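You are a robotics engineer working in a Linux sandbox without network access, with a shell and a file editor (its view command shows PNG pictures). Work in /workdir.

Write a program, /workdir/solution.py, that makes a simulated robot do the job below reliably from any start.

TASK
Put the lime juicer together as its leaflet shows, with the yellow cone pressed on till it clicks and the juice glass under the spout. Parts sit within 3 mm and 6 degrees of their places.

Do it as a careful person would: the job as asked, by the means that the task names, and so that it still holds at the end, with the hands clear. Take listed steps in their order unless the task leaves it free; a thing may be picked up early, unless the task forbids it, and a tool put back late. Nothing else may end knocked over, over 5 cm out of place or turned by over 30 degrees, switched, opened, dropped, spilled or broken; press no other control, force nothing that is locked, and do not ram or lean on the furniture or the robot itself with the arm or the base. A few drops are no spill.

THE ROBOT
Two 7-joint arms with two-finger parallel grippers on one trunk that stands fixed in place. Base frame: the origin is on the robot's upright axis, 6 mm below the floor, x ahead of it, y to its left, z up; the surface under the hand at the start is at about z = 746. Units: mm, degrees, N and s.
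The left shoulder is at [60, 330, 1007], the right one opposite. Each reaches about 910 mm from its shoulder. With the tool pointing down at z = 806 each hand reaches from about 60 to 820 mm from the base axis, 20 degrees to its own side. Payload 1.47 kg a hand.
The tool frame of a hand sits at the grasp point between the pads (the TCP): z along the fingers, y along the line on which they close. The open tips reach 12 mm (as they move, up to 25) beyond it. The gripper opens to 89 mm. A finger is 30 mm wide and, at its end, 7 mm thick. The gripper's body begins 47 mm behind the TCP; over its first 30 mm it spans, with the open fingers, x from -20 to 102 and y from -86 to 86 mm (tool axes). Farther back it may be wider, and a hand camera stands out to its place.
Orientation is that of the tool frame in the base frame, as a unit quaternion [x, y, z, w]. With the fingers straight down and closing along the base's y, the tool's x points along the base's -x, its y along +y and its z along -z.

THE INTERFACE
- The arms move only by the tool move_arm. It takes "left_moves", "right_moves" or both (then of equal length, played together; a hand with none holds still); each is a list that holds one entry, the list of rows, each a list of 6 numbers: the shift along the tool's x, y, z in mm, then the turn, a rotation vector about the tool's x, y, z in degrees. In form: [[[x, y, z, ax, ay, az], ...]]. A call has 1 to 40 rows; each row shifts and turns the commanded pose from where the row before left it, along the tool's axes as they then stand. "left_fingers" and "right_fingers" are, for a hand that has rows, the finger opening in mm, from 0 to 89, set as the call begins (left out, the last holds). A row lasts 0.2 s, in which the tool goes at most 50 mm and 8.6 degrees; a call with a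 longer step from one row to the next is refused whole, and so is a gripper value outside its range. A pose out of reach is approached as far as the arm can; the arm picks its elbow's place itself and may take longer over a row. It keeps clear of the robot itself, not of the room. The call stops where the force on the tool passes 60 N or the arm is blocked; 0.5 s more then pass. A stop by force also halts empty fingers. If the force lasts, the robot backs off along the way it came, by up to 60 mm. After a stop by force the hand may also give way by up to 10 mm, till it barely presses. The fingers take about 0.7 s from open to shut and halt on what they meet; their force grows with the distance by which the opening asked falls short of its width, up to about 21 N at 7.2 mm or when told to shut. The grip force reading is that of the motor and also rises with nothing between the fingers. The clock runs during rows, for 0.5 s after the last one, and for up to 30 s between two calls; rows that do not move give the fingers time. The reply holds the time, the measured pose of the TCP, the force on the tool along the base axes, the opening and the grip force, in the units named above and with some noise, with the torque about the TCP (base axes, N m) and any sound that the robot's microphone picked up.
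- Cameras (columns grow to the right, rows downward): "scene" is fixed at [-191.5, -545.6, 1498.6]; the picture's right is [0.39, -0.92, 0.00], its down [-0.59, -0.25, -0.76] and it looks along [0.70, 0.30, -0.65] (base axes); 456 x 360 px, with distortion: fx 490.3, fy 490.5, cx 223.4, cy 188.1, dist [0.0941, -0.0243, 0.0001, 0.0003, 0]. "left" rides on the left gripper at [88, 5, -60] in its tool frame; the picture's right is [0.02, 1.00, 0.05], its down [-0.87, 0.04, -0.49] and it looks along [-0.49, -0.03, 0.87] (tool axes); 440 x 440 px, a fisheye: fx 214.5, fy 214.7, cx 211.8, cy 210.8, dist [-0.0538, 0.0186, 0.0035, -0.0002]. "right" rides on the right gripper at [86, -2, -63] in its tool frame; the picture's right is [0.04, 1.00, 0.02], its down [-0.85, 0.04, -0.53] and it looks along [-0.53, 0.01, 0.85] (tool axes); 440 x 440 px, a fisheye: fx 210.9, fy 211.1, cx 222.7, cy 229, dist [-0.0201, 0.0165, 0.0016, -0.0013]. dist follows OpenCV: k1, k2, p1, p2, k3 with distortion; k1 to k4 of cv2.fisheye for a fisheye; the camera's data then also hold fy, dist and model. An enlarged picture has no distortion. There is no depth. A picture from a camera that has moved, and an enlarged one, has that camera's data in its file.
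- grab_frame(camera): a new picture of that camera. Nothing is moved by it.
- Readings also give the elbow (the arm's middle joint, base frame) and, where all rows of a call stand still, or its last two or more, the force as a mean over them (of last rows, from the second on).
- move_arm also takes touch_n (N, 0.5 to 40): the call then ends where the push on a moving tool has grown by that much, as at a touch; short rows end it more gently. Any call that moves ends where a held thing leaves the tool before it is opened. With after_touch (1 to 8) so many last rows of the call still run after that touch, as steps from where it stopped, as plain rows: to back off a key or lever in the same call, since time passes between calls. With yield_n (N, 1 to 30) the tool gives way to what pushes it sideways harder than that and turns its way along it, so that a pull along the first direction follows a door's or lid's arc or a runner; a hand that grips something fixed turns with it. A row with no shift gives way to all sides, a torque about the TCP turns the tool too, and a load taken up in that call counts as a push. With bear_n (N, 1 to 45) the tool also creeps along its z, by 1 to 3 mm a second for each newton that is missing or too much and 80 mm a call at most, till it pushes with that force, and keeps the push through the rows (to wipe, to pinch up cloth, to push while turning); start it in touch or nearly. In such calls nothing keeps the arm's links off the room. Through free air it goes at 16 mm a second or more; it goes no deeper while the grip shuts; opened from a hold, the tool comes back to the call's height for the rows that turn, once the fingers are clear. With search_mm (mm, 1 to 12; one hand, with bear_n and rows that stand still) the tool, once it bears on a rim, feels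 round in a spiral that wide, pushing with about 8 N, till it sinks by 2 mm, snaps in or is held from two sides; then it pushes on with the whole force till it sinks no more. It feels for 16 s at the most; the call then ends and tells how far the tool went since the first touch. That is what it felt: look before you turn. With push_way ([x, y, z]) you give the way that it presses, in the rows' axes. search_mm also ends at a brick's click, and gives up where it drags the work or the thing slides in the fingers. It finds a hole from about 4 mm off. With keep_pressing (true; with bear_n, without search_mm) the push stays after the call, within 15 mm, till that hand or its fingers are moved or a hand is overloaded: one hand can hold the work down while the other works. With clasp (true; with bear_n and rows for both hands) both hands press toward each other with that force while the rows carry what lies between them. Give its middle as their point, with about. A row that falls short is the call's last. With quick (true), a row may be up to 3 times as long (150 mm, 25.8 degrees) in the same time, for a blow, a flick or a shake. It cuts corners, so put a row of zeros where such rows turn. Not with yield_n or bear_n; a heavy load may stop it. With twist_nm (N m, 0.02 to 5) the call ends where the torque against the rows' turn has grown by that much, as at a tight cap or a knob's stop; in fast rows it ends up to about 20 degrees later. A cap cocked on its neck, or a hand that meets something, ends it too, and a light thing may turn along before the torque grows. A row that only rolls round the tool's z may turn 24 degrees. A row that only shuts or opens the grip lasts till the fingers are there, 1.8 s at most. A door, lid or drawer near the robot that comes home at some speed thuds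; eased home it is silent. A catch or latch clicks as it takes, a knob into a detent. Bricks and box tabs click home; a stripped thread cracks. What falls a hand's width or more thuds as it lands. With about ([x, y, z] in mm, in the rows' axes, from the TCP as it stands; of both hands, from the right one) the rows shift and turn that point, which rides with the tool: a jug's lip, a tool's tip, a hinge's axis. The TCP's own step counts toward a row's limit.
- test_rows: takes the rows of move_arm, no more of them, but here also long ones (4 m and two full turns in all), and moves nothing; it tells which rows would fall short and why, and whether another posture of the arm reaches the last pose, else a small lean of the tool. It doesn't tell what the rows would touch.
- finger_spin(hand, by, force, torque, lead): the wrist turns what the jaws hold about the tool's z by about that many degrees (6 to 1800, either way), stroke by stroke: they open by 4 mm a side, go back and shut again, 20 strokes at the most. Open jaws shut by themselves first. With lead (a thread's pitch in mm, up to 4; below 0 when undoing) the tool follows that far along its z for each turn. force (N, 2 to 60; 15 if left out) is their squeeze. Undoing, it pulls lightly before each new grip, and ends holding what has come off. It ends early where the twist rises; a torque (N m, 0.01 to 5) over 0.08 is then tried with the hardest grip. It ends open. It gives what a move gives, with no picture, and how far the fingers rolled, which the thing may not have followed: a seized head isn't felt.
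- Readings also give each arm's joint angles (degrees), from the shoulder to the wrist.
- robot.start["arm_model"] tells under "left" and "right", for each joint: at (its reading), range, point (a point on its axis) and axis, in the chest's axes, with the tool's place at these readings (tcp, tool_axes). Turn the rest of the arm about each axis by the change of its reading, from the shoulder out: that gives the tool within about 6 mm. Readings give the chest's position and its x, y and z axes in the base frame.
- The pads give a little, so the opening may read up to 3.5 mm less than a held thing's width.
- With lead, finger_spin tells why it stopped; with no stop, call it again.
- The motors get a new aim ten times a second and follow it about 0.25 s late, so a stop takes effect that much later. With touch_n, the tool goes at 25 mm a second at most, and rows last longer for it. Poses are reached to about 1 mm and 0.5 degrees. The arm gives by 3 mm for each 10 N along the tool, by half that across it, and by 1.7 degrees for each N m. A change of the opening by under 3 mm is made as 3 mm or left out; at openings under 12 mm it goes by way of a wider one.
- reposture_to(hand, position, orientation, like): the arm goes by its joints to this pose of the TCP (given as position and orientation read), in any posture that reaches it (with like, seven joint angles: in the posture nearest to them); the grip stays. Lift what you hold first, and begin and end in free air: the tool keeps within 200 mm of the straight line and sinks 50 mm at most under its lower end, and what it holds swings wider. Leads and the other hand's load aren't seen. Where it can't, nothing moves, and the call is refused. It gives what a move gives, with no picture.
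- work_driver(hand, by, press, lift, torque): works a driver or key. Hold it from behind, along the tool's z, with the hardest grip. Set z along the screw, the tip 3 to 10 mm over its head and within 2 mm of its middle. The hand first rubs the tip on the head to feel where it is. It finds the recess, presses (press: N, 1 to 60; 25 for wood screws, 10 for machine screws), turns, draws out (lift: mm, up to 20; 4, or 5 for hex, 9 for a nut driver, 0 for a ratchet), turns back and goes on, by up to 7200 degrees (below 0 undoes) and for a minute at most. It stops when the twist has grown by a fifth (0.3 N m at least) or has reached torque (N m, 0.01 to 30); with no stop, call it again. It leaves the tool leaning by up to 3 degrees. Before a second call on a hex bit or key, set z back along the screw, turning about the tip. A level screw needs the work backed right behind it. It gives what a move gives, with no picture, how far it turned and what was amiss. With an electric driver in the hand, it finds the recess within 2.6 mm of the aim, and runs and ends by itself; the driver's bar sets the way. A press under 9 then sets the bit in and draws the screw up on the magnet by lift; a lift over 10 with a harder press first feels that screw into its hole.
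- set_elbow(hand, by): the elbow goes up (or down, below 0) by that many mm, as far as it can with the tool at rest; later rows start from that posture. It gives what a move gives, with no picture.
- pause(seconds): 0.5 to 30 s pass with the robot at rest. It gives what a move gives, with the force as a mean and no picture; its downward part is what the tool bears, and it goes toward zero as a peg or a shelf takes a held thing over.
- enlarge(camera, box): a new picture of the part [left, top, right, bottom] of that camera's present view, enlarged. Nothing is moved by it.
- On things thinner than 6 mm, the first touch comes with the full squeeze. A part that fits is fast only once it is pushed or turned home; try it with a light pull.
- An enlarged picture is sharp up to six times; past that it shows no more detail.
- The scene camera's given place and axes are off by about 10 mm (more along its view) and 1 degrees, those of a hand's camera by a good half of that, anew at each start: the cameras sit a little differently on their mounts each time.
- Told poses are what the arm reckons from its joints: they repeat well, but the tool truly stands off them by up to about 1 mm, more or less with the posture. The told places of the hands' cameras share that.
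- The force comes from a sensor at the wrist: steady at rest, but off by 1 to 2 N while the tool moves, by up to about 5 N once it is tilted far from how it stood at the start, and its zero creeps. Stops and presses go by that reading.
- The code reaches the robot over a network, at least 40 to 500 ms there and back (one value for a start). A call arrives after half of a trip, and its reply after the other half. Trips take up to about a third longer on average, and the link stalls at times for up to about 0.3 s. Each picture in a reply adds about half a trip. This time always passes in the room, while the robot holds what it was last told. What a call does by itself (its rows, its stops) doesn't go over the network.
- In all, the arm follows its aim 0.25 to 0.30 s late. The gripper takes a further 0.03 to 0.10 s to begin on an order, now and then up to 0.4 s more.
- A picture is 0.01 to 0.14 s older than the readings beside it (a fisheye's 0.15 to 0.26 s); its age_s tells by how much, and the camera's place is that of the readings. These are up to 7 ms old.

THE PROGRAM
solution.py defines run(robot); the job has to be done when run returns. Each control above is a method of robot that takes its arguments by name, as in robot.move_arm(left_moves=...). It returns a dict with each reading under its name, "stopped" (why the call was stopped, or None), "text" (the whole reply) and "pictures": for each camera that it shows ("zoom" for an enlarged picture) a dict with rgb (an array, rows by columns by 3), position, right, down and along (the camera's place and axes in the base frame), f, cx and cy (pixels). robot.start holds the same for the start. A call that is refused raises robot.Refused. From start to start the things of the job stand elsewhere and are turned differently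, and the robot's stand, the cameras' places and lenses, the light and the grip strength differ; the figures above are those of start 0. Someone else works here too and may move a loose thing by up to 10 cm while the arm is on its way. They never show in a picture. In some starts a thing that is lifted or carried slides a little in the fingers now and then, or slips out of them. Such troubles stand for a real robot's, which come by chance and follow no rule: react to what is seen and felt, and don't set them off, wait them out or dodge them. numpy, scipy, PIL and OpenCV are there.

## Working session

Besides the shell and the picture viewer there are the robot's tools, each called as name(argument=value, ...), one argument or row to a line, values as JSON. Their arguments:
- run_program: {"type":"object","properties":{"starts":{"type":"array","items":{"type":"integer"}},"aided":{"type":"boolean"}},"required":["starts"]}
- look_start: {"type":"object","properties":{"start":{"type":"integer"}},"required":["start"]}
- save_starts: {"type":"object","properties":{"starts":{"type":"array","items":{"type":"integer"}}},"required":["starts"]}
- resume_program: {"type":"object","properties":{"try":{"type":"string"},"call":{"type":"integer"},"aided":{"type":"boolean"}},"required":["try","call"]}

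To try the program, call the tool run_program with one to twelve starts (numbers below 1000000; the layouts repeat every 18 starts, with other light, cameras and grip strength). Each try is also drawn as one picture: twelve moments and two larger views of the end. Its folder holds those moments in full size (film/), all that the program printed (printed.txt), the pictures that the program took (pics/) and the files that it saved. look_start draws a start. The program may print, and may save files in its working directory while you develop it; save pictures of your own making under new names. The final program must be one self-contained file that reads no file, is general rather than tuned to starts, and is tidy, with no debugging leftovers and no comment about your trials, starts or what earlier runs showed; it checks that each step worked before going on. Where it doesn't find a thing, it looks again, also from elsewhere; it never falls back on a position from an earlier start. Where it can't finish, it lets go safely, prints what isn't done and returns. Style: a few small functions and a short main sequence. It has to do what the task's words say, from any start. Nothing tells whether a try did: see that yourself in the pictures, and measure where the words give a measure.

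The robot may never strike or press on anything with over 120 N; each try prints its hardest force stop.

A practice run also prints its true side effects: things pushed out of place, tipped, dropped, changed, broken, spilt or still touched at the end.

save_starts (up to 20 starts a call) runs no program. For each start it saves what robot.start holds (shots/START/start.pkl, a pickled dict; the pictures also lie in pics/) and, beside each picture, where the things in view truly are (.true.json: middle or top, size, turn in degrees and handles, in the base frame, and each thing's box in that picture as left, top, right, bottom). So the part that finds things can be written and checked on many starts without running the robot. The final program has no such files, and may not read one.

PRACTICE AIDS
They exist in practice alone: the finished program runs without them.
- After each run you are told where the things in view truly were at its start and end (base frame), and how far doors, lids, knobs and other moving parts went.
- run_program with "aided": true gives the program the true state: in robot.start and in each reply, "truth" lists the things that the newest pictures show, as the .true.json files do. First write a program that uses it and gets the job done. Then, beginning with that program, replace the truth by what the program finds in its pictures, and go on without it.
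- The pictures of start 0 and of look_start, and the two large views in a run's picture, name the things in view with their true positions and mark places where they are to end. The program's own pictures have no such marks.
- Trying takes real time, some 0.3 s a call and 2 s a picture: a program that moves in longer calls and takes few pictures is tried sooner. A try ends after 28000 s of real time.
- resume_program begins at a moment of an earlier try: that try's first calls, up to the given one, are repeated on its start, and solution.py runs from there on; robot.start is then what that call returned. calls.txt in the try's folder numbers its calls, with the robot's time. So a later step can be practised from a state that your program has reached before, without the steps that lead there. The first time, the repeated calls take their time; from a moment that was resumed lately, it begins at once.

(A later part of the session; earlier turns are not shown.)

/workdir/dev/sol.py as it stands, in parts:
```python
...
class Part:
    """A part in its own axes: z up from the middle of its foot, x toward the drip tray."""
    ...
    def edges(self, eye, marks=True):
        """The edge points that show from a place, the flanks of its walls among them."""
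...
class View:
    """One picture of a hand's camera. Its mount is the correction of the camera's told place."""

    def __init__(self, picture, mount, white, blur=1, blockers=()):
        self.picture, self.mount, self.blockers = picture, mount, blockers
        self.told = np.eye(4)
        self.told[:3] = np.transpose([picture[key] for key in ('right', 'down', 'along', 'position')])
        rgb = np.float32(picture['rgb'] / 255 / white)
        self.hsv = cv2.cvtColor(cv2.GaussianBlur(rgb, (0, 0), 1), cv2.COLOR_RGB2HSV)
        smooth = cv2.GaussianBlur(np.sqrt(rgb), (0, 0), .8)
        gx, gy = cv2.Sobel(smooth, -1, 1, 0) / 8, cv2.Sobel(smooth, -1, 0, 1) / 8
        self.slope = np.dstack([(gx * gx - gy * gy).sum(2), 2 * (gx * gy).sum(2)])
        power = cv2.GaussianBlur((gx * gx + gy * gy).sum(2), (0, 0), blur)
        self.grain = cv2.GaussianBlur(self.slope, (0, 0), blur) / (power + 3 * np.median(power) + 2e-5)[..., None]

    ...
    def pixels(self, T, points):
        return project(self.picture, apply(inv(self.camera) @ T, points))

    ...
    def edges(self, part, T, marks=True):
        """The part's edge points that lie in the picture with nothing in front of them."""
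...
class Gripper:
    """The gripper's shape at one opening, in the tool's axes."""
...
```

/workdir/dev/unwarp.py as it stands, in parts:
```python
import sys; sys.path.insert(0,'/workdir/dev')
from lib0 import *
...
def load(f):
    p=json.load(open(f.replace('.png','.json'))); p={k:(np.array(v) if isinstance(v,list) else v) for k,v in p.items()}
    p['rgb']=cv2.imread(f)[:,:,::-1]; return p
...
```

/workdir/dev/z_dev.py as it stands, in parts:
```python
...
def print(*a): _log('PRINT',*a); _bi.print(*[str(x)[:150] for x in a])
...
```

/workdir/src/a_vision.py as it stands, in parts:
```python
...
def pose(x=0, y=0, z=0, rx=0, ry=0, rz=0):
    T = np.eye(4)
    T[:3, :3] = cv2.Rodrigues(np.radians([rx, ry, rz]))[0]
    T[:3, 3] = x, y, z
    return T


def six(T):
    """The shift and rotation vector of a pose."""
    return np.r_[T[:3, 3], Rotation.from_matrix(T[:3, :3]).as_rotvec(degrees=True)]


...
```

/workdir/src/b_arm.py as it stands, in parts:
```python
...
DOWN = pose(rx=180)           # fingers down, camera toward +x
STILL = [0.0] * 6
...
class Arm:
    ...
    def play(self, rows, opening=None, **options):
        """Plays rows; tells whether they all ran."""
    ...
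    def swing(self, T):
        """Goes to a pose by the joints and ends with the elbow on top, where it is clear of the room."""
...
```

```bash
cd /workdir && cut -c1-170 runs/010_start4/log.txt | head -150
```

```text
[0 0s]  cand juicer base [0.73, 0.43, 0.28] [544.7  -3.2 755.8] h-160.8 t0.0 ERR [-2.1  1.1 -2. ] yaw 0.2 truetilt 0
[1 6s]    mv r rep [389.6, -399.9, 1096.8] F [0.0, 0.1, 0.1] o 88.7 j [-8, -27, -2, 121, -1, 85, -10] e [-26, -320, 1292]
[2 8s]    mv l rep [545.4, -3.7, 1046.2] F [0.0, 0.1, -0.2] o 88.7 j [32, 23, 3, 73, -1, 83, -139] e [197, 240, 1256]
[3 9s]    mv l 3 [544.3, -2.5, 1046.0] F [-0.1, 0.3, -0.1] o 88.7 j [32, 22, 3, 74, -1, 82, -139] e [194, 241, 1256]
[4 9s]  spot juicer base v2 score 0.92 [549.9  -7.5 756.8] h-160.6 t0.0 ERR [ 3.4 -3.1 -1.4] yaw 0.4 truetilt 0
[5 12s]    mv l rep [544.6, -3.3, 970.6] F [0.0, -0.2, 0.3] o 88.7 j [31, 20, 10, 92, -19, 65, -95] e [183, 244, 1264]
[6 13s]    mv l 3 [544.6, -3.5, 970.6] F [0.1, -0.2, 0.2] o 88.7 j [31, 20, 10, 92, -19, 65, -96] e [183, 244, 1264]
[7 13s]  spot juicer base v3 score 0.84 [552.4  -4.8 756.1] h-160.6 t0.0 ERR [ 5.9 -0.4 -2.1] yaw 0.4 truetilt 0
[8 16s]    mv l rep [544.7, -3.3, 1036.0] F [0.0, 0.3, 0.0] o 88.7 j [34, 22, 0, 75, 0, 81, -35] e [194, 238, 1257]
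[9 17s]    mv l 3 [544.8, -3.0, 1036.1] F [0.1, 0.2, 0.2] o 88.7 j [34, 22, 0, 75, 0, 81, -35] e [194, 238, 1257]
[10 17s]  spot juicer base v4 score 0.93 [550.3   1.1 756.5] h-160.6 t0.0 ERR [ 3.8  5.6 -1.7] yaw 0.4 truetilt 0
[11 20s]    mv l rep [545.1, -3.1, 971.2] F [0.3, -0.3, 0.6] o 88.7 j [5, 15, 36, 104, -30, 52, 62] e [174, 287, 1278]
[12 22s]    mv l 3 [544.1, -3.9, 970.0] F [0.5, -0.2, 0.1] o 88.7 j [5, 15, 36, 104, -30, 52, 62] e [176, 287, 1278]
[13 22s]  spot juicer base v5 score 0.95 [545.    0.9 755.3] h-160.6 t0.0 ERR [-1.6  5.3 -2.9] yaw 0.4 truetilt 0
[14 24s]    mv l rep [544.9, -3.0, 995.4] F [0.2, 0.4, -0.1] o 88.7 j [34, 22, 0, 82, 0, 75, 130] e [194, 238, 1257]
[15 26s]    mv l 3 [544.6, -2.8, 995.9] F [-0.3, 0.3, 0.3] o 88.7 j [34, 22, 0, 83, 0, 74, 130] e [192, 240, 1258]
[16 26s]  spot juicer base v6 score 0.93 [543.   -6.5 756.1] h-160.9 t0.0 ERR [-3.6 -2.1 -2.1] yaw 0.1 truetilt 0
[16 26s] CAL left [4.04, -1.26, -5.18, -0.02, 0.0, 0.28] size 1.0049 [547.   -3.2 756.4] h-161.0 t0.0 ERR [ 0.1  1.1 -1.1] yaw 0.0 truetilt 0
[17 30s]    mv l rep [389.8, 400.1, 1096.5] F [0.0, 0.0, 0.1] o 88.7 j [-7, -27, -3, 121, -1, 85, -10] e [-27, 321, 1292]
[18 34s]    mv r rep [547.2, -2.5, 1046.3] F [-0.1, -0.1, -0.3] o 88.7 j [30, 22, 4, 74, -1, 82, -138] e [197, -245, 1257]
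[19 35s]    mv r 3 [546.7, -3.5, 1046.0] F [0.1, -0.1, -0.2] o 88.7 j [30, 22, 4, 74, -1, 82, -138] e [196, -246, 1257]
[20 35s]  spot juicer base v7 score 0.92 [542.8  -3.6 762.5] h-160.5 t0.0 ERR [-4.2  0.6  5. ] yaw 0.5 truetilt 0
[21 38s]    mv r rep [547.2, -2.7, 971.7] F [0.1, 0.0, -0.1] o 88.7 j [29, 19, 11, 92, -20, 65, -95] e [183, -248, 1265]
[22 39s]    mv r 3 [546.4, -3.5, 971.3] F [0.2, -0.1, -0.1] o 88.7 j [29, 19, 11, 93, -20, 65, -95] e [182, -249, 1266]
[23 39s]  spot juicer base v8 score 0.91 [542.1  -1.3 761.4] h-160.5 t0.0 ERR [-4.9  2.9  3.8] yaw 0.5 truetilt 0
[24 42s]    mv r rep [546.4, -2.8, 1036.3] F [0.2, 0.0, -0.6] o 88.7 j [32, 22, 1, 76, 0, 81, -34] e [194, -242, 1258]
[25 43s]    mv r 3 [547.5, -3.9, 1036.5] F [-0.1, 0.0, -0.3] o 88.7 j [32, 22, 1, 76, 0, 81, -34] e [194, -242, 1258]
[26 43s]  spot juicer base v9 score 0.92 [547.9   0.7 762.5] h-160.8 t0.0 ERR [0.9 4.9 4.9] yaw 0.2 truetilt 0
[27 47s]    mv r rep [546.8, -3.6, 971.9] F [0.1, -0.3, -0.3] o 88.7 j [4, 15, 37, 105, -29, 51, 62] e [173, -290, 1278]
[28 48s]    mv r 3 [547.1, -3.3, 970.7] F [0.0, -0.2, -0.3] o 88.7 j [4, 15, 37, 105, -30, 51, 62] e [172, -289, 1279]
[29 48s]  spot juicer base v10 score 0.93 [549.3  -3.6 764. ] h-160.4 t0.0 ERR [2.3 0.7 6.4] yaw 0.6 truetilt 0
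[30 51s]    mv r rep [547.3, -3.0, 996.3] F [-0.1, 0.0, -0.4] o 88.7 j [33, 22, 0, 82, 0, 74, 130] e [193, -241, 1257]
[31 52s]    mv r 3 [547.3, -3.1, 996.4] F [0.2, 0.3, -0.4] o 88.7 j [33, 22, 0, 82, 0, 74, 130] e [193, -241, 1257]
[32 52s]  spot juicer base v11 score 0.93 [547.4  -7.8 762.5] h-160.4 t0.0 ERR [ 0.4 -3.5  5. ] yaw 0.6 truetilt 0
[32 52s] CAL right [2.2, 0.8, 6.58, 0.06, -0.43, 0.65] size 1.0022 [547.1  -3.5 758.3] h-161.4 t0.0 ERR [0.2 0.8 0.6] yaw -0.4 truetilt 0
[33 59s]    mv r rep [544.4, -216.5, 1015.8] F [0.0, 0.2, -0.3] o 88.7 j [7, 3, 5, 104, 0, 71, -119] e [130, -314, 1295]
[34 60s]    mv r 3 [543.9, -215.6, 1015.7] F [0.2, 0.2, -0.4] o 88.7 j [7, 3, 5, 104, 0, 71, -119] e [130, -314, 1295]
[36 66s]    mv r rep [540.6, -116.3, 1015.6] F [0.2, -0.1, -0.3] o 88.7 j [23, 9, 0, 97, 0, 73, 120] e [152, -290, 1287]
[37 67s]    mv r 3 [540.6, -116.4, 1015.6] F [0.2, -0.1, -0.3] o 88.7 j [23, 9, 0, 97, 0, 73, 120] e [152, -290, 1287]
[39 71s]    mv r rep [389.8, -400.3, 1097.0] F [0.3, 0.0, -0.3] o 88.7 j [-7, -27, -3, 121, -1, 85, -10] e [-27, -320, 1291]
[40 75s]    mv l rep [532.2, 103.7, 1015.7] F [0.0, 0.2, 0.2] o 88.7 j [24, 8, 0, 98, 0, 72, 120] e [147, 289, 1288]
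[41 76s]    mv l 3 [532.2, 103.9, 1016.0] F [0.1, 0.1, 0.0] o 88.7 j [24, 8, 0, 98, 0, 72, 120] e [147, 289, 1288]
[43 82s]    mv l rep [528.1, 203.6, 1016.1] F [-0.3, 0.3, 0.0] o 88.7 j [9, 1, 5, 107, 0, 71, -120] e [118, 315, 1299]
[44 83s]    mv l 3 [528.4, 203.7, 1016.1] F [0.0, 0.3, 0.0] o 88.7 j [9, 1, 5, 107, 0, 71, -119] e [118, 315, 1299]
[45 83s]  cand pulp sieve [0.6, 0.28, 0.19] [ 608.3 -166.8  758.3] h1.9 t0.0 ERR [-0.7 -0.8  1.2] yaw 0.0 truetilt 0
[45 83s]  cand juice bowl [0.48, 0.21, 0.2] [587.2 149.8 758.3] h-149.1 t0.0 ERR [-2.1  1.8  1.1] yaw -0.1 truetilt 0
[45 83s]  cand orange cone [0.45, 0.24, 0.15] [ 414.6 -209.8  758.3] h1.9 t0.0 ERR [-3.4  0.2  1. ] yaw 0.0 truetilt 0
[45 83s]  cand yellow cone [0.44, 0.27, 0.26] [617.5 254.9 758.3] h1.9 t0.0 ERR [-0.5 -1.1  0.6] yaw 0.0 truetilt 0
[45 83s]  cand drip cup [0.65, 0.37, 0.21] [ 386.  -132.7  758.3] h1.9 t0.0 ERR [-1.   1.3  1.1] yaw 0.0 truetilt 0
[45 83s]  cand dust cover [0.54, 0.18, 0.11] [428.8 219.9 758.3] h1.9 t0.0 ERR [-0.2  1.9  1. ] yaw 0.0 truetilt 0
[45 83s]  cand drive spindle [0.42, 0.1, 0.09] [424.9 102.7 751.3] h30.9 t0.0 ERR [-0.1  0.7  0.5] yaw 31.9 truetilt 0
[45 83s]  cand drip grid [0.59, 0.48, 0.24] [ 634.9 -262.2  758.3] h30.9 t0.0 ERR [ 0.9 -1.2  1.3] yaw 2.9 truetilt 0
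[45 83s]  cand juice glass [0.34, 0.2, 0.19] [ 530.1 -239.7  758.3] h1.9 t0.0 ERR [-0.9  2.3  0.7] yaw 0.0 truetilt 0
[45 83s] PLAN drip cup left | psi -63 lean 0 str 491 | psi -99 lean 0 str 463 crowd 0.0
[46 104s]    mv l rep [385.5, -133.2, 963.2] F [0.0, 0.1, -0.1] o 88.7 j [36, 19, 21, 93, -7, 68, -58] e [165, 226, 1266]
[47 106s]    mv l 5 [386.6, -132.0, 832.1] F [0.1, -0.1, 0.6] o 73.9 j [37, 28, 19, 103, -11, 49, -55] e [195, 205, 1241]
[48 106s]  spot drip cup v16 score 0.92 [ 386.4 -133.9  757.3] h1.9 t0.0 ERR [-0.6  0.1  0.1] yaw 0.0 truetilt 0
[49 108s]    mv l 4 [386.3, -133.8, 806.6] F [-0.2, -0.1, 0.1] o 73.9 j [38, 31, 18, 103, -13, 47, -54] e [202, 195, 1232]
[50 109s]    mv l 2 [386.6, -134.1, 805.8] F [-0.2, 0.1, 0.2] o 73.9 j [38, 31, 19, 103, -13, 46, -54] e [203, 197, 1230]
[51 110s]    mv l 2 [386.4, -134.1, 806.9] F [0.1, 0.2, 0.1] o 73.9 j [37, 31, 19, 103, -13, 47, -54] e [203, 196, 1232]
[52 112s]    mv l 5 [386.6, -134.2, 786.8] F [0.3, 0.0, 0.4] o 73.9 j [38, 33, 18, 104, -14, 44, -54] e [209, 191, 1223]
[53 113s]    mv l 2 [386.7, -133.5, 788.0] F [0.0, 0.1, 0.2] o 73.9 j [38, 33, 18, 104, -14, 44, -53] e [207, 191, 1225]
[54 114s]    mv l 2 [386.2, -133.9, 787.1] F [0.1, 0.1, 0.3] o 73.9 j [38, 33, 18, 104, -14, 44, -54] e [209, 190, 1223]
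[55 116s]    mv l 3 [386.2, -134.0, 787.2] F [0.2, 0.1, 0.3] o 58.0 j [38, 33, 18, 104, -14, 44, -54] e [208, 191, 1225]
[56 118s]    mv l 6 [385.6, -133.6, 812.1] F [0.1, 0.0, 0.2] o 58.0 j [37, 30, 19, 103, -13, 47, -54] e [201, 199, 1234]
[57 121s]    mv l 14 [455.9, -33.8, 869.2] F [0.4, 0.1, 0.1] o 58.0 j [22, 20, 21, 109, -8, 51, -92] e [188, 254, 1265]
[58 121s]  spot juicer base v17 score 0.79 [546.6  -3.3 757.4] h-160.8 t0.0 ERR [-0.2  1.  -0.3] yaw 0.2 truetilt 0
[59 123s]    mv l 4 [455.4, -34.7, 823.1] F [0.3, -0.2, 0.2] o 58.0 j [24, 24, 20, 111, -11, 46, -90] e [205, 245, 1253]
[60 123s]  in_hand drip cup v18 score 0.88 change [-0.1  0.3  0.4 -0.  -0.1  0. ] [455.7 -34.2 792.8] h-21.3 t0.5 ERR [-0.3  0.8 -1.4] yaw 0.0 truetilt 0
[61 125s]    mv l 3 [455.3, -35.4, 804.7] F [0.2, 0.4, 0.4] o 58.0 j [24, 26, 20, 111, -12, 43, -90] e [213, 242, 1246]
[62 126s]    mv l 4 [455.1, -35.1, 795.6] F [0.0, -0.1, 0.3] o 58.0 j [24, 27, 19, 112, -13, 42, -89] e [215, 239, 1243]
[62 126s]  lowered drip cup [0.2 0.4 2. ]
[63 128s]    mv l 3 [455.3, -35.3, 796.0] F [0.0, 0.0, 0.7] o 71.3 j [24, 27, 19, 111, -13, 43, -89] e [217, 239, 1243]
[64 130s]    mv l 5 [455.9, -35.7, 832.6] F [0.1, 0.1, 0.2] o 71.3 j [23, 24, 21, 110, -11, 47, -90] e [203, 247, 1255]
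[65 130s]  spot drip cup v19 score 0.92 [455.2 -35.  762.8] h-21.0 t0.1 ERR [-0.8 -0.  -0.4] yaw 0.0 truetilt 0
[65 130s] SEATED drip cup [ 0.2 -0.2 -0.6]
[65 130s] PLAN drip grid right | psi 64 lean 7 str 519 | psi -158 lean 7 str 389 crowd 1.1
[66 132s]    mv l 6 [455.6, -35.6, 963.0] F [-0.1, -0.3, 0.2] o 71.3 j [21, 14, 23, 100, -6, 66, -94] e [164, 265, 1278]
[67 135s]    mv l rep [390.1, 400.5, 1097.4] F [-0.1, -0.1, 0.6] o 71.3 j [-9, -26, -2, 121, 0, 85, -11] e [-24, 319, 1291]
[68 138s]    mv r rep [635.5, -261.4, 963.0] F [0.3, 0.2, -0.2] o 88.7 j [8, 24, 1, 84, -6, 74, -59] e [227, -305, 1252]
[69 140s]    mv r 6 [636.5, -258.9, 832.7] F [-0.1, 0.1, -0.2] o 66.1 j [8, 31, 1, 95, -8, 56, -57] e [257, -301, 1228]
[70 140s]  spot drip grid v20 score 0.97 [ 634.3 -261.3  758. ] h27.9 t0.0 ERR [ 0.3 -0.3  1. ] yaw -0.1 truetilt 0
[70 140s]  spot drip grid v20 score 0.97 [ 634.3 -261.4  757.9] h27.9 t0.0 ERR [ 0.3 -0.4  1. ] yaw -0.1 truetilt 0
[71 142s]    mv r 4 [634.3, -259.7, 808.0] F [0.0, 0.2, -0.1] o 66.1 j [8, 33, 0, 96, -8, 53, -54] e [264, -299, 1221]
[72 143s]    mv r 2 [635.4, -259.1, 808.0] F [0.0, 0.2, -0.4] o 66.1 j [8, 34, 0, 96, -8, 53, -53] e [265, -298, 1220]
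[73 144s]    mv r 2 [635.4, -259.0, 807.0] F [-0.2, 0.0, -0.4] o 66.1 j [8, 34, 0, 95, -7, 53, -54] e [266, -299, 1219]
[74 146s]    mv r 2 [634.3, -259.6, 807.9] F [-0.4, 0.5, 0.0] o 66.1 j [8, 33, 0, 96, -8, 53, -54] e [265, -299, 1220]
[75 147s]    mv r 5 [635.6, -259.6, 789.1] F [0.1, 0.1, -0.5] o 66.1 j [8, 36, 0, 96, -8, 51, -53] e [272, -297, 1212]
[76 148s]    mv r 2 [635.1, -259.6, 790.8] F [-0.3, 0.1, -0.1] o 66.1 j [8, 35, 0, 96, -8, 51, -53] e [271, -299, 1214]
[77 150s]    mv r 3 [634.8, -259.3, 790.7] F [-0.2, 0.1, -0.3] o 50.5 j [8, 35, 0, 96, -8, 51, -53] e [271, -299, 1214]
[78 152s]    mv r 6 [634.9, -259.1, 815.8] F [0.0, 0.1, -0.4] o 50.5 j [8, 33, 1, 95, -7, 54, -54] e [262, -299, 1223]
[79 159s]    mv r 31 [454.6, -36.4, 873.1] F [-0.1, -0.1, -0.4] o 50.5 j [36, 7, 0, 126, 3, 39, 154] e [131, -277, 1291]
[80 159s]  spot juicer base v21 score 0.85 [547.6  -4.  758.1] h-161.2 t0.0 ERR [-0.3  0.3  0.4] yaw -0.2 truetilt 0
[81 161s]    mv r 3 [453.7, -37.9, 833.7] F [-0.3, 0.0, -0.4] o 50.5 j [36, 11, 0, 129, 5, 33, 153] e [147, -266, 1284]
[82 161s]  in_hand drip grid v22 score 0.79 change [-1.1 -0.4  0.5  0.  -0.7 -0.4] [455.6 -34.9 800.5] h-161.2 t0.9 ERR [ 0.6  1.  -0.4] yaw -0.2 truetilt 0
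[83 163s]    mv r 3 [454.7, -37.3, 816.9] F [-0.1, 0.0, -0.5] o 50.5 j [36, 13, 0, 128, 4, 31, 153] e [156, -259, 1279]
[84 164s]    mv r 2 [454.7, -37.2, 817.2] F [-0.2, 0.0, -0.6] o 50.5 j [36, 13, 0, 128, 4, 31, 153] e [156, -259, 1279]
[85 165s]    mv r 2 [454.1, -37.9, 818.3] F [-0.2, -0.1, -0.5] o 50.5 j [36, 13, 0, 128, 4, 32, 154] e [156, -259, 1279]
[86 166s]    mv r 2 [453.9, -37.5, 816.5] F [0.1, 0.2, -0.4] o 50.5 j [36, 13, 0, 128, 5, 31, 153] e [156, -259, 1279]
[87 168s]    mv r 5 [454.4, -37.6, 803.5] F [0.1, 0.0, -0.2] o 50.5 j [36, 15, 0, 129, 4, 29, 153] e [163, -254, 1275]
[87 168s]  lowered drip grid [0.3 0.1 2.2]
[88 169s]    mv r 3 [454.4, -37.6, 803.5] F [0.0, 0.0, -0.4] o 62.9 j [36, 15, 0, 129, 4, 29, 153] e [163, -253, 1275]
[89 171s]    mv r 4 [454.1, -37.7, 838.8] F [-0.2, 0.2, -0.6] o 62.9 j [36, 10, -1, 128, 4, 34, 154] e [145, -267, 1284]
[90 171s]  spot drip grid v23 score 0.91 [454.5 -35.4 768.2] h-160.9 t0.2 ERR [-0.5  0.6  1.2] yaw 0.1 truetilt 0
[90 171s] SEATED drip grid [ 1.6 -0.2  0.1]
[90 171s] PLAN drive spindle left | psi 33 lean 0 str 356 | psi 23 lean 0 str 536 crowd 0.0
[91 173s]    mv r 6 [453.9, -37.7, 964.1] F [-0.4, 0.0, -0.2] o 62.9 j [36, 0, 0, 119, 2, 55, 155] e [102, -300, 1300]
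[92 178s]    mv r rep [390.2, -400.1, 1097.2] F [0.0, 0.1, -0.7] o 62.9 j [-7, -27, -3, 121, -1, 85, -10] e [-26, -321, 1292]
[93 179s]    mv l rep [424.5, 102.0, 963.1] F [0.2, -0.2, 0.4] o 71.3 j [30, -6, 2, 125, 0, 62, 32] e [73, 320, 1304]
[94 181s]    mv l 4 [425.6, 103.6, 873.6] F [0.1, -0.2, 0.2] o 31.3 j [29, 0, 2, 134, 0, 45, 32] e [103, 303, 1300]
[95 181s]  spot drive spindle v24 score 0.68 [424.8 102.4 750.4] h30.9 t0.0 ERR [-0.2  0.4 -0.4] yaw 31.9 truetilt 0
[96 183s]    mv l 4 [425.3, 101.8, 848.2] F [0.1, -0.3, 0.4] o 31.3 j [29, 2, 2, 135, 0, 41, 32] e [117, 295, 1297]
[97 184s]    mv l 2 [424.4, 102.6, 848.6] F [-0.1, 0.0, 0.3] o 31.3 j [29, 2, 2, 134, 0, 42, 33] e [117, 295, 1297]
[98 185s]    mv l 2 [424.8, 102.7, 847.3] F [-0.2, -0.1, 0.3] o 31.3 j [29, 3, 2, 134, 0, 42, 32] e [118, 295, 1296]
[99 186s]    mv l 2 [425.2, 102.0, 847.5] F [-0.1, 0.0, 0.4] o 31.3 j [29, 2, 2, 135, 0, 41, 33] e [116, 294, 1297]
[100 189s]    mv l 13 [425.2, 101.9, 799.3] F [-0.1, -0.1, 0.2] o 31.3 j [29, 9, 2, 137, 0, 33, 33] e [144, 279, 1288]
[101 190s]    mv l 2 [424.5, 102.7, 799.3] F [-0.2, -0.3, 0.4] o 31.3 j [29, 9, 2, 136, -1, 34, 33] e [144, 279, 1288]
[102 192s]    mv l 2 [424.4, 102.4, 799.4] F [-0.3, -0.1, 0.2] o 31.3 j [29, 9, 2, 137, 0, 33, 32] e [145, 280, 1288]
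[103 193s]    mv l 2 [424.5, 102.3, 799.3] F [-0.2, -0.2, 0.2] o 31.3 j [29, 9, 2, 136, -1, 34, 33] e [146, 279, 1287]
[104 194s]    mv l 2 [424.8, 102.2, 799.4] F [0.0, 0.0, 0.5] o 31.3 j [29, 9, 2, 137, 0, 33, 33] e [145, 280, 1288]
[105 196s]    mv l 3 [424.9, 102.3, 799.3] F [0.0, -0.1, 0.6] o 15.7 j [29, 9, 2, 137, 0, 33, 33] e [145, 280, 1288]
[106 198s]    mv l 6 [425.3, 101.8, 824.9] F [-0.1, -0.2, 0.1] o 15.7 j [29, 5, 2, 136, 0, 37, 32] e [130, 288, 1293]
[107 201s]    mv l 13 [547.8, -3.6, 982.3] F [-0.3, 0.1, 0.2] o 15.7 j [30, 23, 5, 83, -2, 73, 24] e [200, 243, 1255]
[108 201s]  spot juicer base v25 score 0.95 [547.1  -3.2 757.5] h-160.8 t0.0 ERR [-0.7  1.1 -0.2] yaw 0.2 truetilt 0
[109 202s]    mv l 3 [547.6, -3.8, 942.7] F [-0.3, -0.1, 0.2] o 15.7 j [30, 24, 5, 88, -2, 67, 24] e [203, 240, 1252]
[110 202s]  in_hand drive spindle v26 score 0.65 change [-3.8 -0.1  3.2 -0.9  2.1  3.2] [544.8  -3.6 890.6] h15.9 t2.1 ERR [-3.   1.1 -3.3] yaw 28.9 truetilt 0
[111 204s]    mv l 3 [551.5, -4.4, 926.8] F [-0.1, 0.0, 0.1] o 15.7 j [32, 27, 2, 86, -1, 68, 26] e [212, 230, 1241]
[112 205s]    mv l 2 [551.4, -4.3, 927.9] F [-0.4, 0.1, 0.0] o 15.7 j [32, 27, 2, 85, 0, 68, 26] e [213, 229, 1241]
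[113 207s]    mv l 6 [551.9, -4.6, 920.1] F [-0.5, 0.3, 0.4] o 15.7 j [32, 28, 2, 86, 0, 67, 26] e [214, 229, 1241]
[114 208s]    mv l 3 [551.0, -3.8, 932.8] F [-0.4, -0.1, 0.2] o 15.7 j [32, 27, 2, 85, 0, 69, 25] e [211, 231, 1242]
[115 208s]  in_hand drive spindle v27 score 0.64 change [-0.3  0.4 -0.1 -0.3 -0.  -0.4] [546.2  -3.3 880.9] h18.7 t0.4 ERR [-3.7  0.9 -2.9] yaw 28.7 truetilt 2
[116 210s]    mv l 2 [552.2, -4.4, 927.4] F [-0.5, 0.0, 0.1] o 15.7 j [32, 27, 2, 86, -1, 68, 26] e [212, 229, 1242]
[117 211s]    mv l 2 [551.3, -3.5, 927.4] F [-0.4, 0.2, 0.0] o 15.7 j [32, 27, 2, 86, -1, 68, 26] e [212, 231, 1242]
[118 212s]    mv l 2 [551.9, -4.5, 926.4] F [-0.4, 0.0, 0.2] o 15.7 j [32, 28, 2, 85, -1, 69, 26] e [214, 229, 1241]
[119 213s]    mv l 2 [551.8, -4.1, 927.0] F [-0.3, 0.0, 0.0] o 15.7 j [32, 27, 2, 85, 0, 68, 25] e [212, 230, 1241]
[120 215s]    mv l 6 [552.0, -4.2, 920.2] F [-0.3, -0.1, 0.3] o 15.7 j [32, 27, 2, 87, -1, 67, 26] e [212, 230, 1241]
[121 216s]    mv l 3 [551.7, -3.9, 932.9] F [-0.3, 0.2, -0.1] o 15.7 j [32, 27, 2, 84, -1, 69, 26] e [212, 230, 1241]
[122 216s]  in_hand drive spindle v28 score 0.66 change [ 0.1  0.2  0.2 -0.2 -0.2 -0.4] [546.6  -3.3 880.8] h19.1 t0.6 ERR [-4.1  0.7 -3. ] yaw 29.1 truetilt 3
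[123 218s]    mv l 2 [550.4, -4.0, 927.2] F [-0.2, 0.2, 0.0] o 15.7 j [32, 27, 2, 86, -1, 67, 26] e [211, 231, 1244]
[124 219s]    mv l 2 [550.3, -4.1, 927.2] F [-0.3, 0.1, -0.1] o 15.7 j [32, 27, 2, 86, -1, 68, 26] e [212, 230, 1241]
[125 220s]    mv l 2 [551.2, -4.7, 927.2] F [-0.3, -0.1, 0.1] o 15.7 j [32, 27, 2, 86, -1, 68, 26] e [211, 230, 1243]
[126 221s]    mv l 2 [551.1, -3.3, 927.2] F [-0.1, 0.0, -0.1] o 15.7 j [32, 27, 2, 86, -1, 67, 25] e [211, 231, 1244]
[127 223s]    mv l 6 [550.9, -4.5, 920.1] F [-0.4, 0.0, 0.3] o 15.7 j [32, 28, 2, 86, -1, 67, 26] e [213, 229, 1241]
[128 224s]    mv l 3 [550.4, -3.6, 932.8] F [-0.3, 0.1, -0.1] o 15.7 j [32, 27, 2, 85, -1, 69, 26] e [210, 230, 1244]
[129 224s]  in_hand drive spindle v29 score 0.65 change [ 0.2 -0.1 -0.1  0.  -0.1  1.5] [545.8  -2.4 880.8] h17.2 t0.4 ERR [-4.   0.4 -3. ] yaw 28.2 truetilt 2
[130 226s]    mv l 2 [552.7, -3.0, 927.6] F [0.0, 0.2, 0.2] o 15.7 j [32, 27, 2, 86, -1, 68, 26] e [212, 230, 1243]
[131 227s]    mv l 2 [551.7, -4.1, 926.4] F [0.0, -0.1, 0.2] o 15.7 j [32, 27, 2, 86, -1, 67, 27] e [212, 230, 1243]
[132 228s]    mv l 2 [553.4, -4.2, 927.3] F [0.1, -0.3, -0.1] o 15.7 j [32, 27, 2, 86, -1, 68, 27] e [212, 230, 1242]
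[133 229s]    mv l 2 [552.4, -3.6, 927.2] F [0.0, -0.1, -0.1] o 15.7 j [32, 27, 2, 86, -1, 68, 27] e [212, 231, 1242]
[134 231s]    mv l 6 [551.9, -4.0, 920.1] F [-0.1, -0.2, 0.4] o 15.7 j [32, 27, 2, 87, -1, 67, 27] e [213, 229, 1241]
```

```bash
cd /workdir && ls runs/010_start4/pics | head -12; head -c 1200 runs/010_start4/calls.txt; cat dev/summ.py | head -20; python3 - <<'EOF'
import sys; sys.path.insert(0,'dev')
import json,glob,numpy as np
out=[]
for s in range(58):
    T={}
    for f in glob.glob(f'shots/{s}/pics/*.true.json'):
        d=json.load(open(f)); d=d if isinstance(d,list) else d.get('things',d)
        for t in d: T[t['name']]=t
    if 'drive spindle' in T and 'draining board' in T: out.append(int((T['drive spindle']['yaw']-T['draining board']['yaw']+45)%90-45))
print(out)
EOF
```

```text
000_left.json
000_left.png
000_right.json
000_right.png
000_scene.json
000_scene.png
005_zoom.json
005_zoom.png
009_zoom.json
009_zoom.png
013_zoom.json
013_zoom.png
1 5.7 s reposture_to
2 7.5 s reposture_to
3 8.9 s move_arm
4 9.1 s enlarge
5 11.6 s reposture_to
6 12.9 s move_arm
7 13.1 s enlarge
8 15.7 s reposture_to
9 17.0 s move_arm
10 17.2 s enlarge
11 20.4 s reposture_to
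12 21.7 s move_arm
13 21.9 s enlarge
14 24.5 s reposture_to
15 25.8 s move_arm
16 26.0 s enlarge
17 30.2 s reposture_to
18 33.8 s reposture_to
19 35.1 s move_arm
20 35.3 s enlarge
21 37.9 s reposture_to
22 39.3 s move_arm
23 39.5 s enlarge
24 42.0 s reposture_to
25 43.3 s move_arm
26 43.5 s enlarge
27 46.7 s reposture_to
28 48.0 s move_arm
29 48.2 s enlarge
30 50.8 s reposture_to
31 52.1 s move_arm
32 52.4 s enlarge
33 58.7 s reposture_to
34 60.0 s move_arm
35 60.2 s grab_frame
36 65.9 s reposture_to
37 67.2 s move_arm
38 67.5 s grab_frame
39 71.1 s reposture_to
40 74.7 s reposture_to
41 76.0 s move_arm
42 76.2 s grab_frame
43 81.9 s reposture_to
44 83.3 s move_arm
45 83.5 s grab_frame
46 103.9 s reposture_to
47 105.6 s move_arm
48 105.8 s enlarge
49 107.5 s move_arm
50 108.6 s move_arm
51 109.8 s move_arm
52 111.5 s move_arm
53 112.6 s move_arm
54 113.7 s move_arm
55 115.6 s move_arm
56 117.6 s move_arm
57 121.1 s move_arm
58 121.3 s enlarge
59 123.0 s move_arm
60 123.2 simport json,glob,sys,pickle,numpy as np
def truth(s):
    T={}
    for f in glob.glob(f'/workdir/shots/{s}/pics/*.true.json'):
        for t in json.load(open(f))['things']: T[t['name']]=t
    return T
if __name__=='__main__':
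  names=['juicer base','drip cup','drip grid','juice glass','drive spindle','juice bowl','pulp sieve','large cone','small cone','dust cover']
  for s in range(18):
    T=truth(s); d=pickle.load(open(f'shots/{s}/start.pkl','rb'))
    b=T.get('draining board',{})
    print(s,'board',b.get('centre'),b.get('yaw'),'L',[int(x) for x in d['left_position']],'R',[int(x) for x in d['right_position']], [(n,t) for n,t in T.items() if 'size' not in t], 'byaw',T['juicer base']['yaw'],'bowl',T['juice bowl']['yaw'], T['juicer base']['size'])
    print('    ',' '.join(f"{n.split()[-1] if 'cone' not in n else n[:5]}({T[n]['centre'][0]:.0f},{T[n]['centre'][1]:.0f})" for n in names if n in T and 'centre' in T[n]))
[1, 0, 0, -3, 0, -1, 0, -9, 0, -5, 0, 6, 4, -3, 0, -3, 0, 1, 0, 0, 3, -3, 0, -1, 0, -9, 0, -5, 0, 6, 4, -3, 0, -3, 0, 1, 0, 0, 3, -3, 0, 0, 0, -5, 0, 6, 4, -3, 0, -3, 0, 1, 0, 0, 3]
```

```bash
cd /workdir && cat > dev/rv.py <<'EOF'
"""load views of a run; overlay. usage: rv.py RUN v1 v2 ... [-n no overlay] -> /tmp/o.png"""
import sys,glob,pickle,json,os
sys.path.insert(0,'/workdir/dev')
from sol import *
import sol
from PIL import Image
PARTS={p.name:p for p in vars(sol).values() if isinstance(p,Part)}
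class Run:
    def __init__(s,name):
        s.dir=glob.glob(f'/workdir/runs/{int(name):03d}_*')[0]
        s.V=pickle.load(open(s.dir+'/views.pkl','rb'))
        s.files={}
        for f in glob.glob(s.dir+'/pics/*.json'):
            if 'true' in f: continue
            d=json.load(open(f)); s.files.setdefault(s.key(d),[]).append(f[:-5]+'.png')
    def key(s,d): return (tuple(np.round(d['position'],1)),round(d['f'],1),round(d['cx'],1))
    def view(s,k):
        v=s.V[k]; p=dict(v['picture'])
        if 'png' in v: p['rgb']=cv2.imdecode(v['png'],1)
        else: p['rgb']=np.array(Image.open(sorted(s.files[s.key(p)])[0]).convert('RGB'))
        Part.size=v['size']
        return View(p,v['mount'],v['white'],v['blur'],[(PARTS[b] if isinstance(b,str) else Gripper(b),T) for b,T in v['blockers']])
def draw(view,uses,sc=1.5,label=''):
    im=view.picture['rgb'].astype(np.float32); im=np.uint8(np.clip(im*min(3,235/np.percentile(im,99)),0,255))
    im=cv2.resize(im,None,fx=sc,fy=sc,interpolation=cv2.INTER_CUBIC)
    for i,(name,T,*score) in enumerate(uses):
        e=view.edges(PARTS[name],T)
        for x,y in (view.pixels(T,e[:,:3])+.5)*sc-.5: cv2.circle(im,(int(round(x)),int(round(y))),1,[(255,0,255),(0,255,255),(255,255,0)][i%3],-1)
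    cv2.putText(im,label,(4,14),0,.5,(255,255,0),1)
    return im
def mont(ims,cols=3,out='/tmp/o.png'):
    h=max(i.shape[0] for i in ims); w=max(i.shape[1] for i in ims); cols=min(cols,len(ims))
    M=np.zeros((h*((len(ims)+cols-1)//cols),w*cols,3),np.uint8)
    for k,i in enumerate(ims): M[k//cols*h:k//cols*h+i.shape[0],k%cols*w:k%cols*w+i.shape[1]]=i
    Image.fromarray(M).save(out)
if __name__=='__main__':
    a=sys.argv[1:]; ims=[]; ks=[x for x in a if x[0]!='-']; R=None
    sc=1.25 if len(ks)<=3 else 1
    for x in ks:
        if ':' in x: r,x=x.split(':'); R=Run(r)
        u=R.V[int(x)]['uses'][-1:] if '-n' not in a else []
        ims.append(draw(R.view(int(x)),u,sc,f"{R.dir[14:]} v{x} "+(f"{u[0][2]:.2f}" if u else '')))
    mont(ims,3 if len(ims)!=4 else 2)
EOF
python3 dev/rv.py 10:24 26 27
```

```text
(no output)
```

View /tmp/o.png

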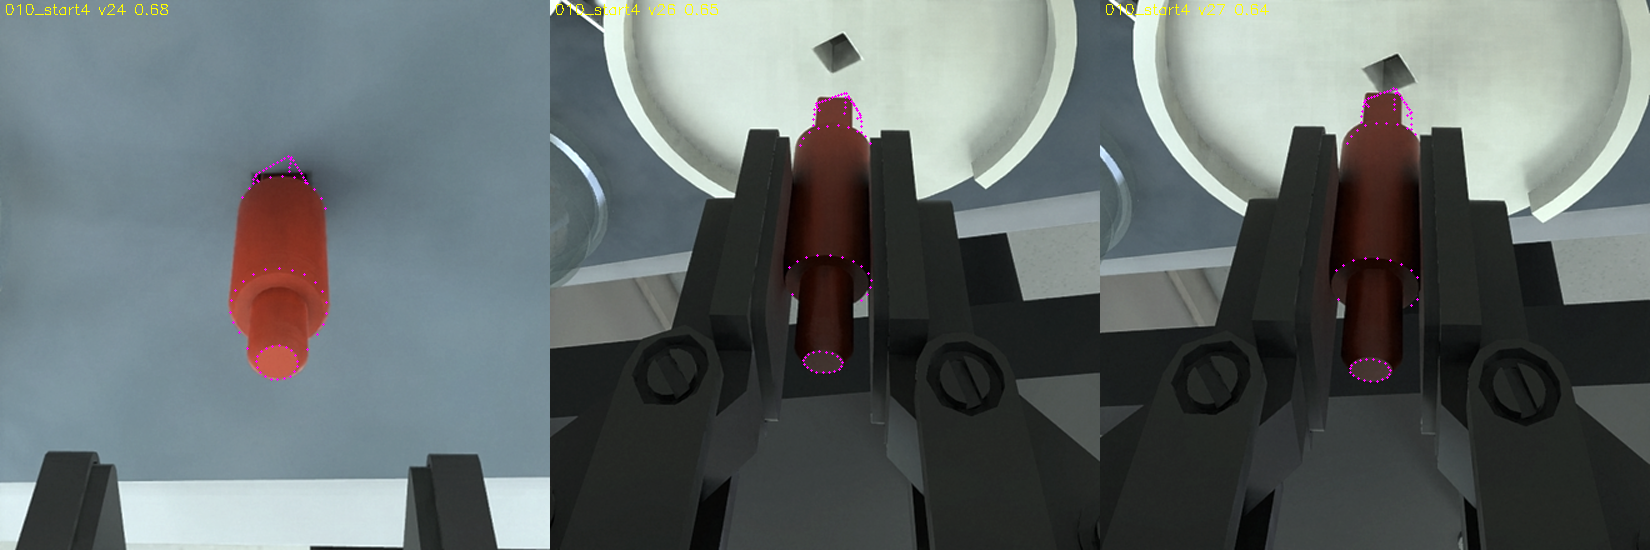

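```bash
cd /workdir && cat src/a_vision.py src/b_arm.py > solution.py && cat >> solution.py <<'EOF'
def run(robot):
    np.set_printoptions(precision=2,suppress=True,linewidth=200)
    f=open('log.txt','w')
    arm=Arm(robot,'right'); aim=pose(560,-200,950,rz=60)@DOWN
    arm.swing(aim)
    def do(name,rows,**k):
        nonlocal aim
        arm.play(rows,**k)
        for r in rows: aim=aim@pose(*r)
        print(name,(arm.tool-aim)[:3,3],six(inv(aim)@arm.tool)[3:],file=f)
    for i in range(4): do('still',[STILL]*2)
    for i in range(2): arm.reply=robot.pause(seconds=1); print('pause',(arm.tool-aim)[:3,3],file=f)
    for i in range(7): do('+.3',[[.3,0,0,0,0,0],STILL])
    for i in range(7): do('-.3',[[-.3,0,0,0,0,0],STILL])
    for i in range(7): do('down3',[[0,0,3,0,0,0],STILL])
    for i in range(4): do('down3t',[[0,0,1.5,0,0,0]]*2,touch_n=4)
    for i in range(4):
        do('up10',[[0,0,-10,0,0,0],STILL]); do('dn10',[[0,0,10,0,0,0],STILL])
    f.close()
EOF
```

```text
(no output)
```

run_program(
  starts=[4],
  aided=true,
)

```text
start 4: the program ran to its end; ended at 48 s after 40 calls; force stops 0; side effects: none; picture: runs/011_start4/film.png
truly, at the start (base frame, mm): juicer base middle [510.0, -17.0, 818.0], turned -71.0 degrees; drip cup middle [387.0, -134.0, 765.0], turned -66.0 degrees; drip grid middle [634.0, -261.0, 764.0], turned 118.0 degrees; juice glass middle [531.0, -242.0, 792.0], turned -137.0 degrees; drive spindle middle [425.0, 102.0, 781.0], turned 89.0 degrees; juice bowl middle [576.0, 140.0, 777.0], turned -59.0 degrees; pulp sieve middle [609.0, -166.0, 772.0], turned -50.0 degrees; large cone middle [418.0, -210.0, 782.0], turned -150.0 degrees; dust cover middle [429.0, 218.0, 793.0], turned -16.0 degrees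; small cone middle [618.0, 256.0, 777.0], turned 32.0 degrees; water beaker middle [492.0, -371.0, 776.0], turned -104.0 degrees; pudding sample middle [394.0, -423.0, 767.0], turned -131.0 degrees; cream pot middle [575.0, -360.0, 765.0], turned -47.0 degrees; draining board middle [517.0, -3.0, 752.0], turned -88.0 degrees; tasting spoon middle [638.0, -424.0, 753.0], turned -116.0 degrees
truly, at the end (base frame, mm): juicer base middle [510.0, -17.0, 818.0], turned -71.0 degrees; drip cup middle [387.0, -134.0, 765.0], turned -66.0 degrees; drip grid middle [634.0, -261.0, 764.0], turned 118.0 degrees; juice glass middle [531.0, -242.0, 792.0], turned -137.0 degrees; drive spindle middle [425.0, 102.0, 781.0], turned 89.0 degrees; juice bowl middle [576.0, 140.0, 777.0], turned -59.0 degrees; pulp sieve middle [609.0, -166.0, 772.0], turned -50.0 degrees; large cone middle [418.0, -210.0, 782.0], turned -150.0 degrees; dust cover middle [429.0, 218.0, 793.0], turned -16.0 degrees; small cone middle [618.0, 256.0, 777.0], turned 32.0 degrees; cream pot middle [575.0, -360.0, 765.0], turned -47.0 degrees; water beaker middle [492.0, -371.0, 776.0], turned -104.0 degrees; draining board middle [517.0, -3.0, 752.0], turned -88.0 degrees; tasting spoon middle [638.0, -424.0, 753.0], turned -116.0 degrees; pudding sample middle [394.0, -423.0, 767.0], turned -131.0 degrees; tasting tray leaflet middle [875.0, -186.0, 887.0], turned -90.0 degrees
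```

```bash
cd /workdir && cat runs/011_start4/log.txt; python3 -c "
import json;print([ (t['name'],t['box']) for t in json.load(open('shots/4/pics/000_scene.true.json'))['things'] if 'leaf' in t['name']]); print(json.load(open('shots/4/pics/000_scene.true.json'))['things'][0])"
```

```text
still [0.1 0.2 0.1] [-0.06  0.1  -0.1 ]
still [0.1 0.2 0.1] [-0.06  0.1  -0.1 ]
still [0.1 0.2 0.1] [-0.06  0.1  -0.1 ]
still [0.1 0.2 0.1] [-0.06  0.1  -0.1 ]
pause [0.1 0.2 0.1]
pause [0.1 0.2 0.1]
+.3 [-0.05 -0.06  0.1 ] [-0.06  0.1  -0.1 ]
+.3 [-0.2  -0.32  0.1 ] [-0.06  0.1  -0.1 ]
+.3 [ 0.25  0.22 -0.1 ] [-0.06  0.1  -0.1 ]
+.3 [ 0.1  -0.14 -0.1 ] [-0.06  0.1  -0.1 ]
+.3 [-0.05 -0.4  -0.1 ] [-0.06  0.1  -0.1 ]
+.3 [-0.2  -0.66 -0.1 ] [-0.06  0.1  -0.1 ]
+.3 [-0.25  0.48  0.2 ] [-0.06  0.1  -0.1 ]
-.3 [-0.1   0.64  0.2 ] [-0.06  0.1  -0.1 ]
-.3 [ 0.05 -0.6   0.3 ] [-0.06  0.1  -0.1 ]
-.3 [ 0.2  -0.24  0.2 ] [-0.06  0.1  -0.1 ]
-.3 [0.35 0.02 0.2 ] [-0.06  0.1  -0.1 ]
-.3 [-0.2  -0.32  0.2 ] [-0.06  0.1  -0.1 ]
-.3 [-0.05  0.04  0.1 ] [-0.06  0.1  -0.1 ]
-.3 [0.1 0.3 0.1] [-0.06  0.1  -0.1 ]
down3 [0.1 0.3 0.1] [-0.06  0.1  -0.1 ]
down3 [0.2 0.3 0.1] [-0.06  0.1  -0.1 ]
down3 [ 0.3  0.1 -0.2] [-0.06  0.1  -0.1 ]
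down3 [0.3 0.1 0.2] [ 0.04  0.16 -0.1 ]
down3 [ 0.   0.1 -0.3] [-0.06  0.1  -0.1 ]
down3 [ 0.3  0.2 -0.2] [-0.06  0.1  -0.1 ]
down3 [ 0.1  0.  -0.3] [-0.06  0.1  -0.1 ]
down3t [ 0.2  0.1 -0.5] [ 0.04  0.16 -0.1 ]
down3t [ 0.1 -0.1  0.2] [-0.06  0.1  -0.1 ]
down3t [0.1 0.1 0.1] [-0.06  0.1  -0.1 ]
down3t [0.4 0.1 0. ] [-0.06  0.1  -0.1 ]
up10 [-0.3 -0.2  0.6] [-0.06  0.1  -0.1 ]
dn10 [-0.4 -0.3 -0.3] [-0.06  0.1  -0.1 ]
up10 [-0.3 -0.1  0.1] [-0.06  0.1  -0.1 ]
dn10 [ 0.2 -0.4 -0.2] [-0.06  0.1  -0.1 ]
up10 [ 0.  -0.2  0.2] [-0.06  0.1  -0.1 ]
dn10 [ 0.2 -0.4 -0.2] [-0.06  0.1  -0.1 ]
up10 [ 0.  -0.5  0.3] [-0.06  0.1  -0.1 ]
dn10 [ 0.4 -0.1 -0.2] [-0.06  0.1  -0.1 ]
[]
{'name': 'juicer base', 'centre': [510.0, -17.0, 818.0], 'size': [115.0, 193.0, 120.0], 'yaw': -71.0, 'tilt': 0, 'foot_top_z': [757.0, 878.0], 'box': [272, 158, 353, 236]}
```

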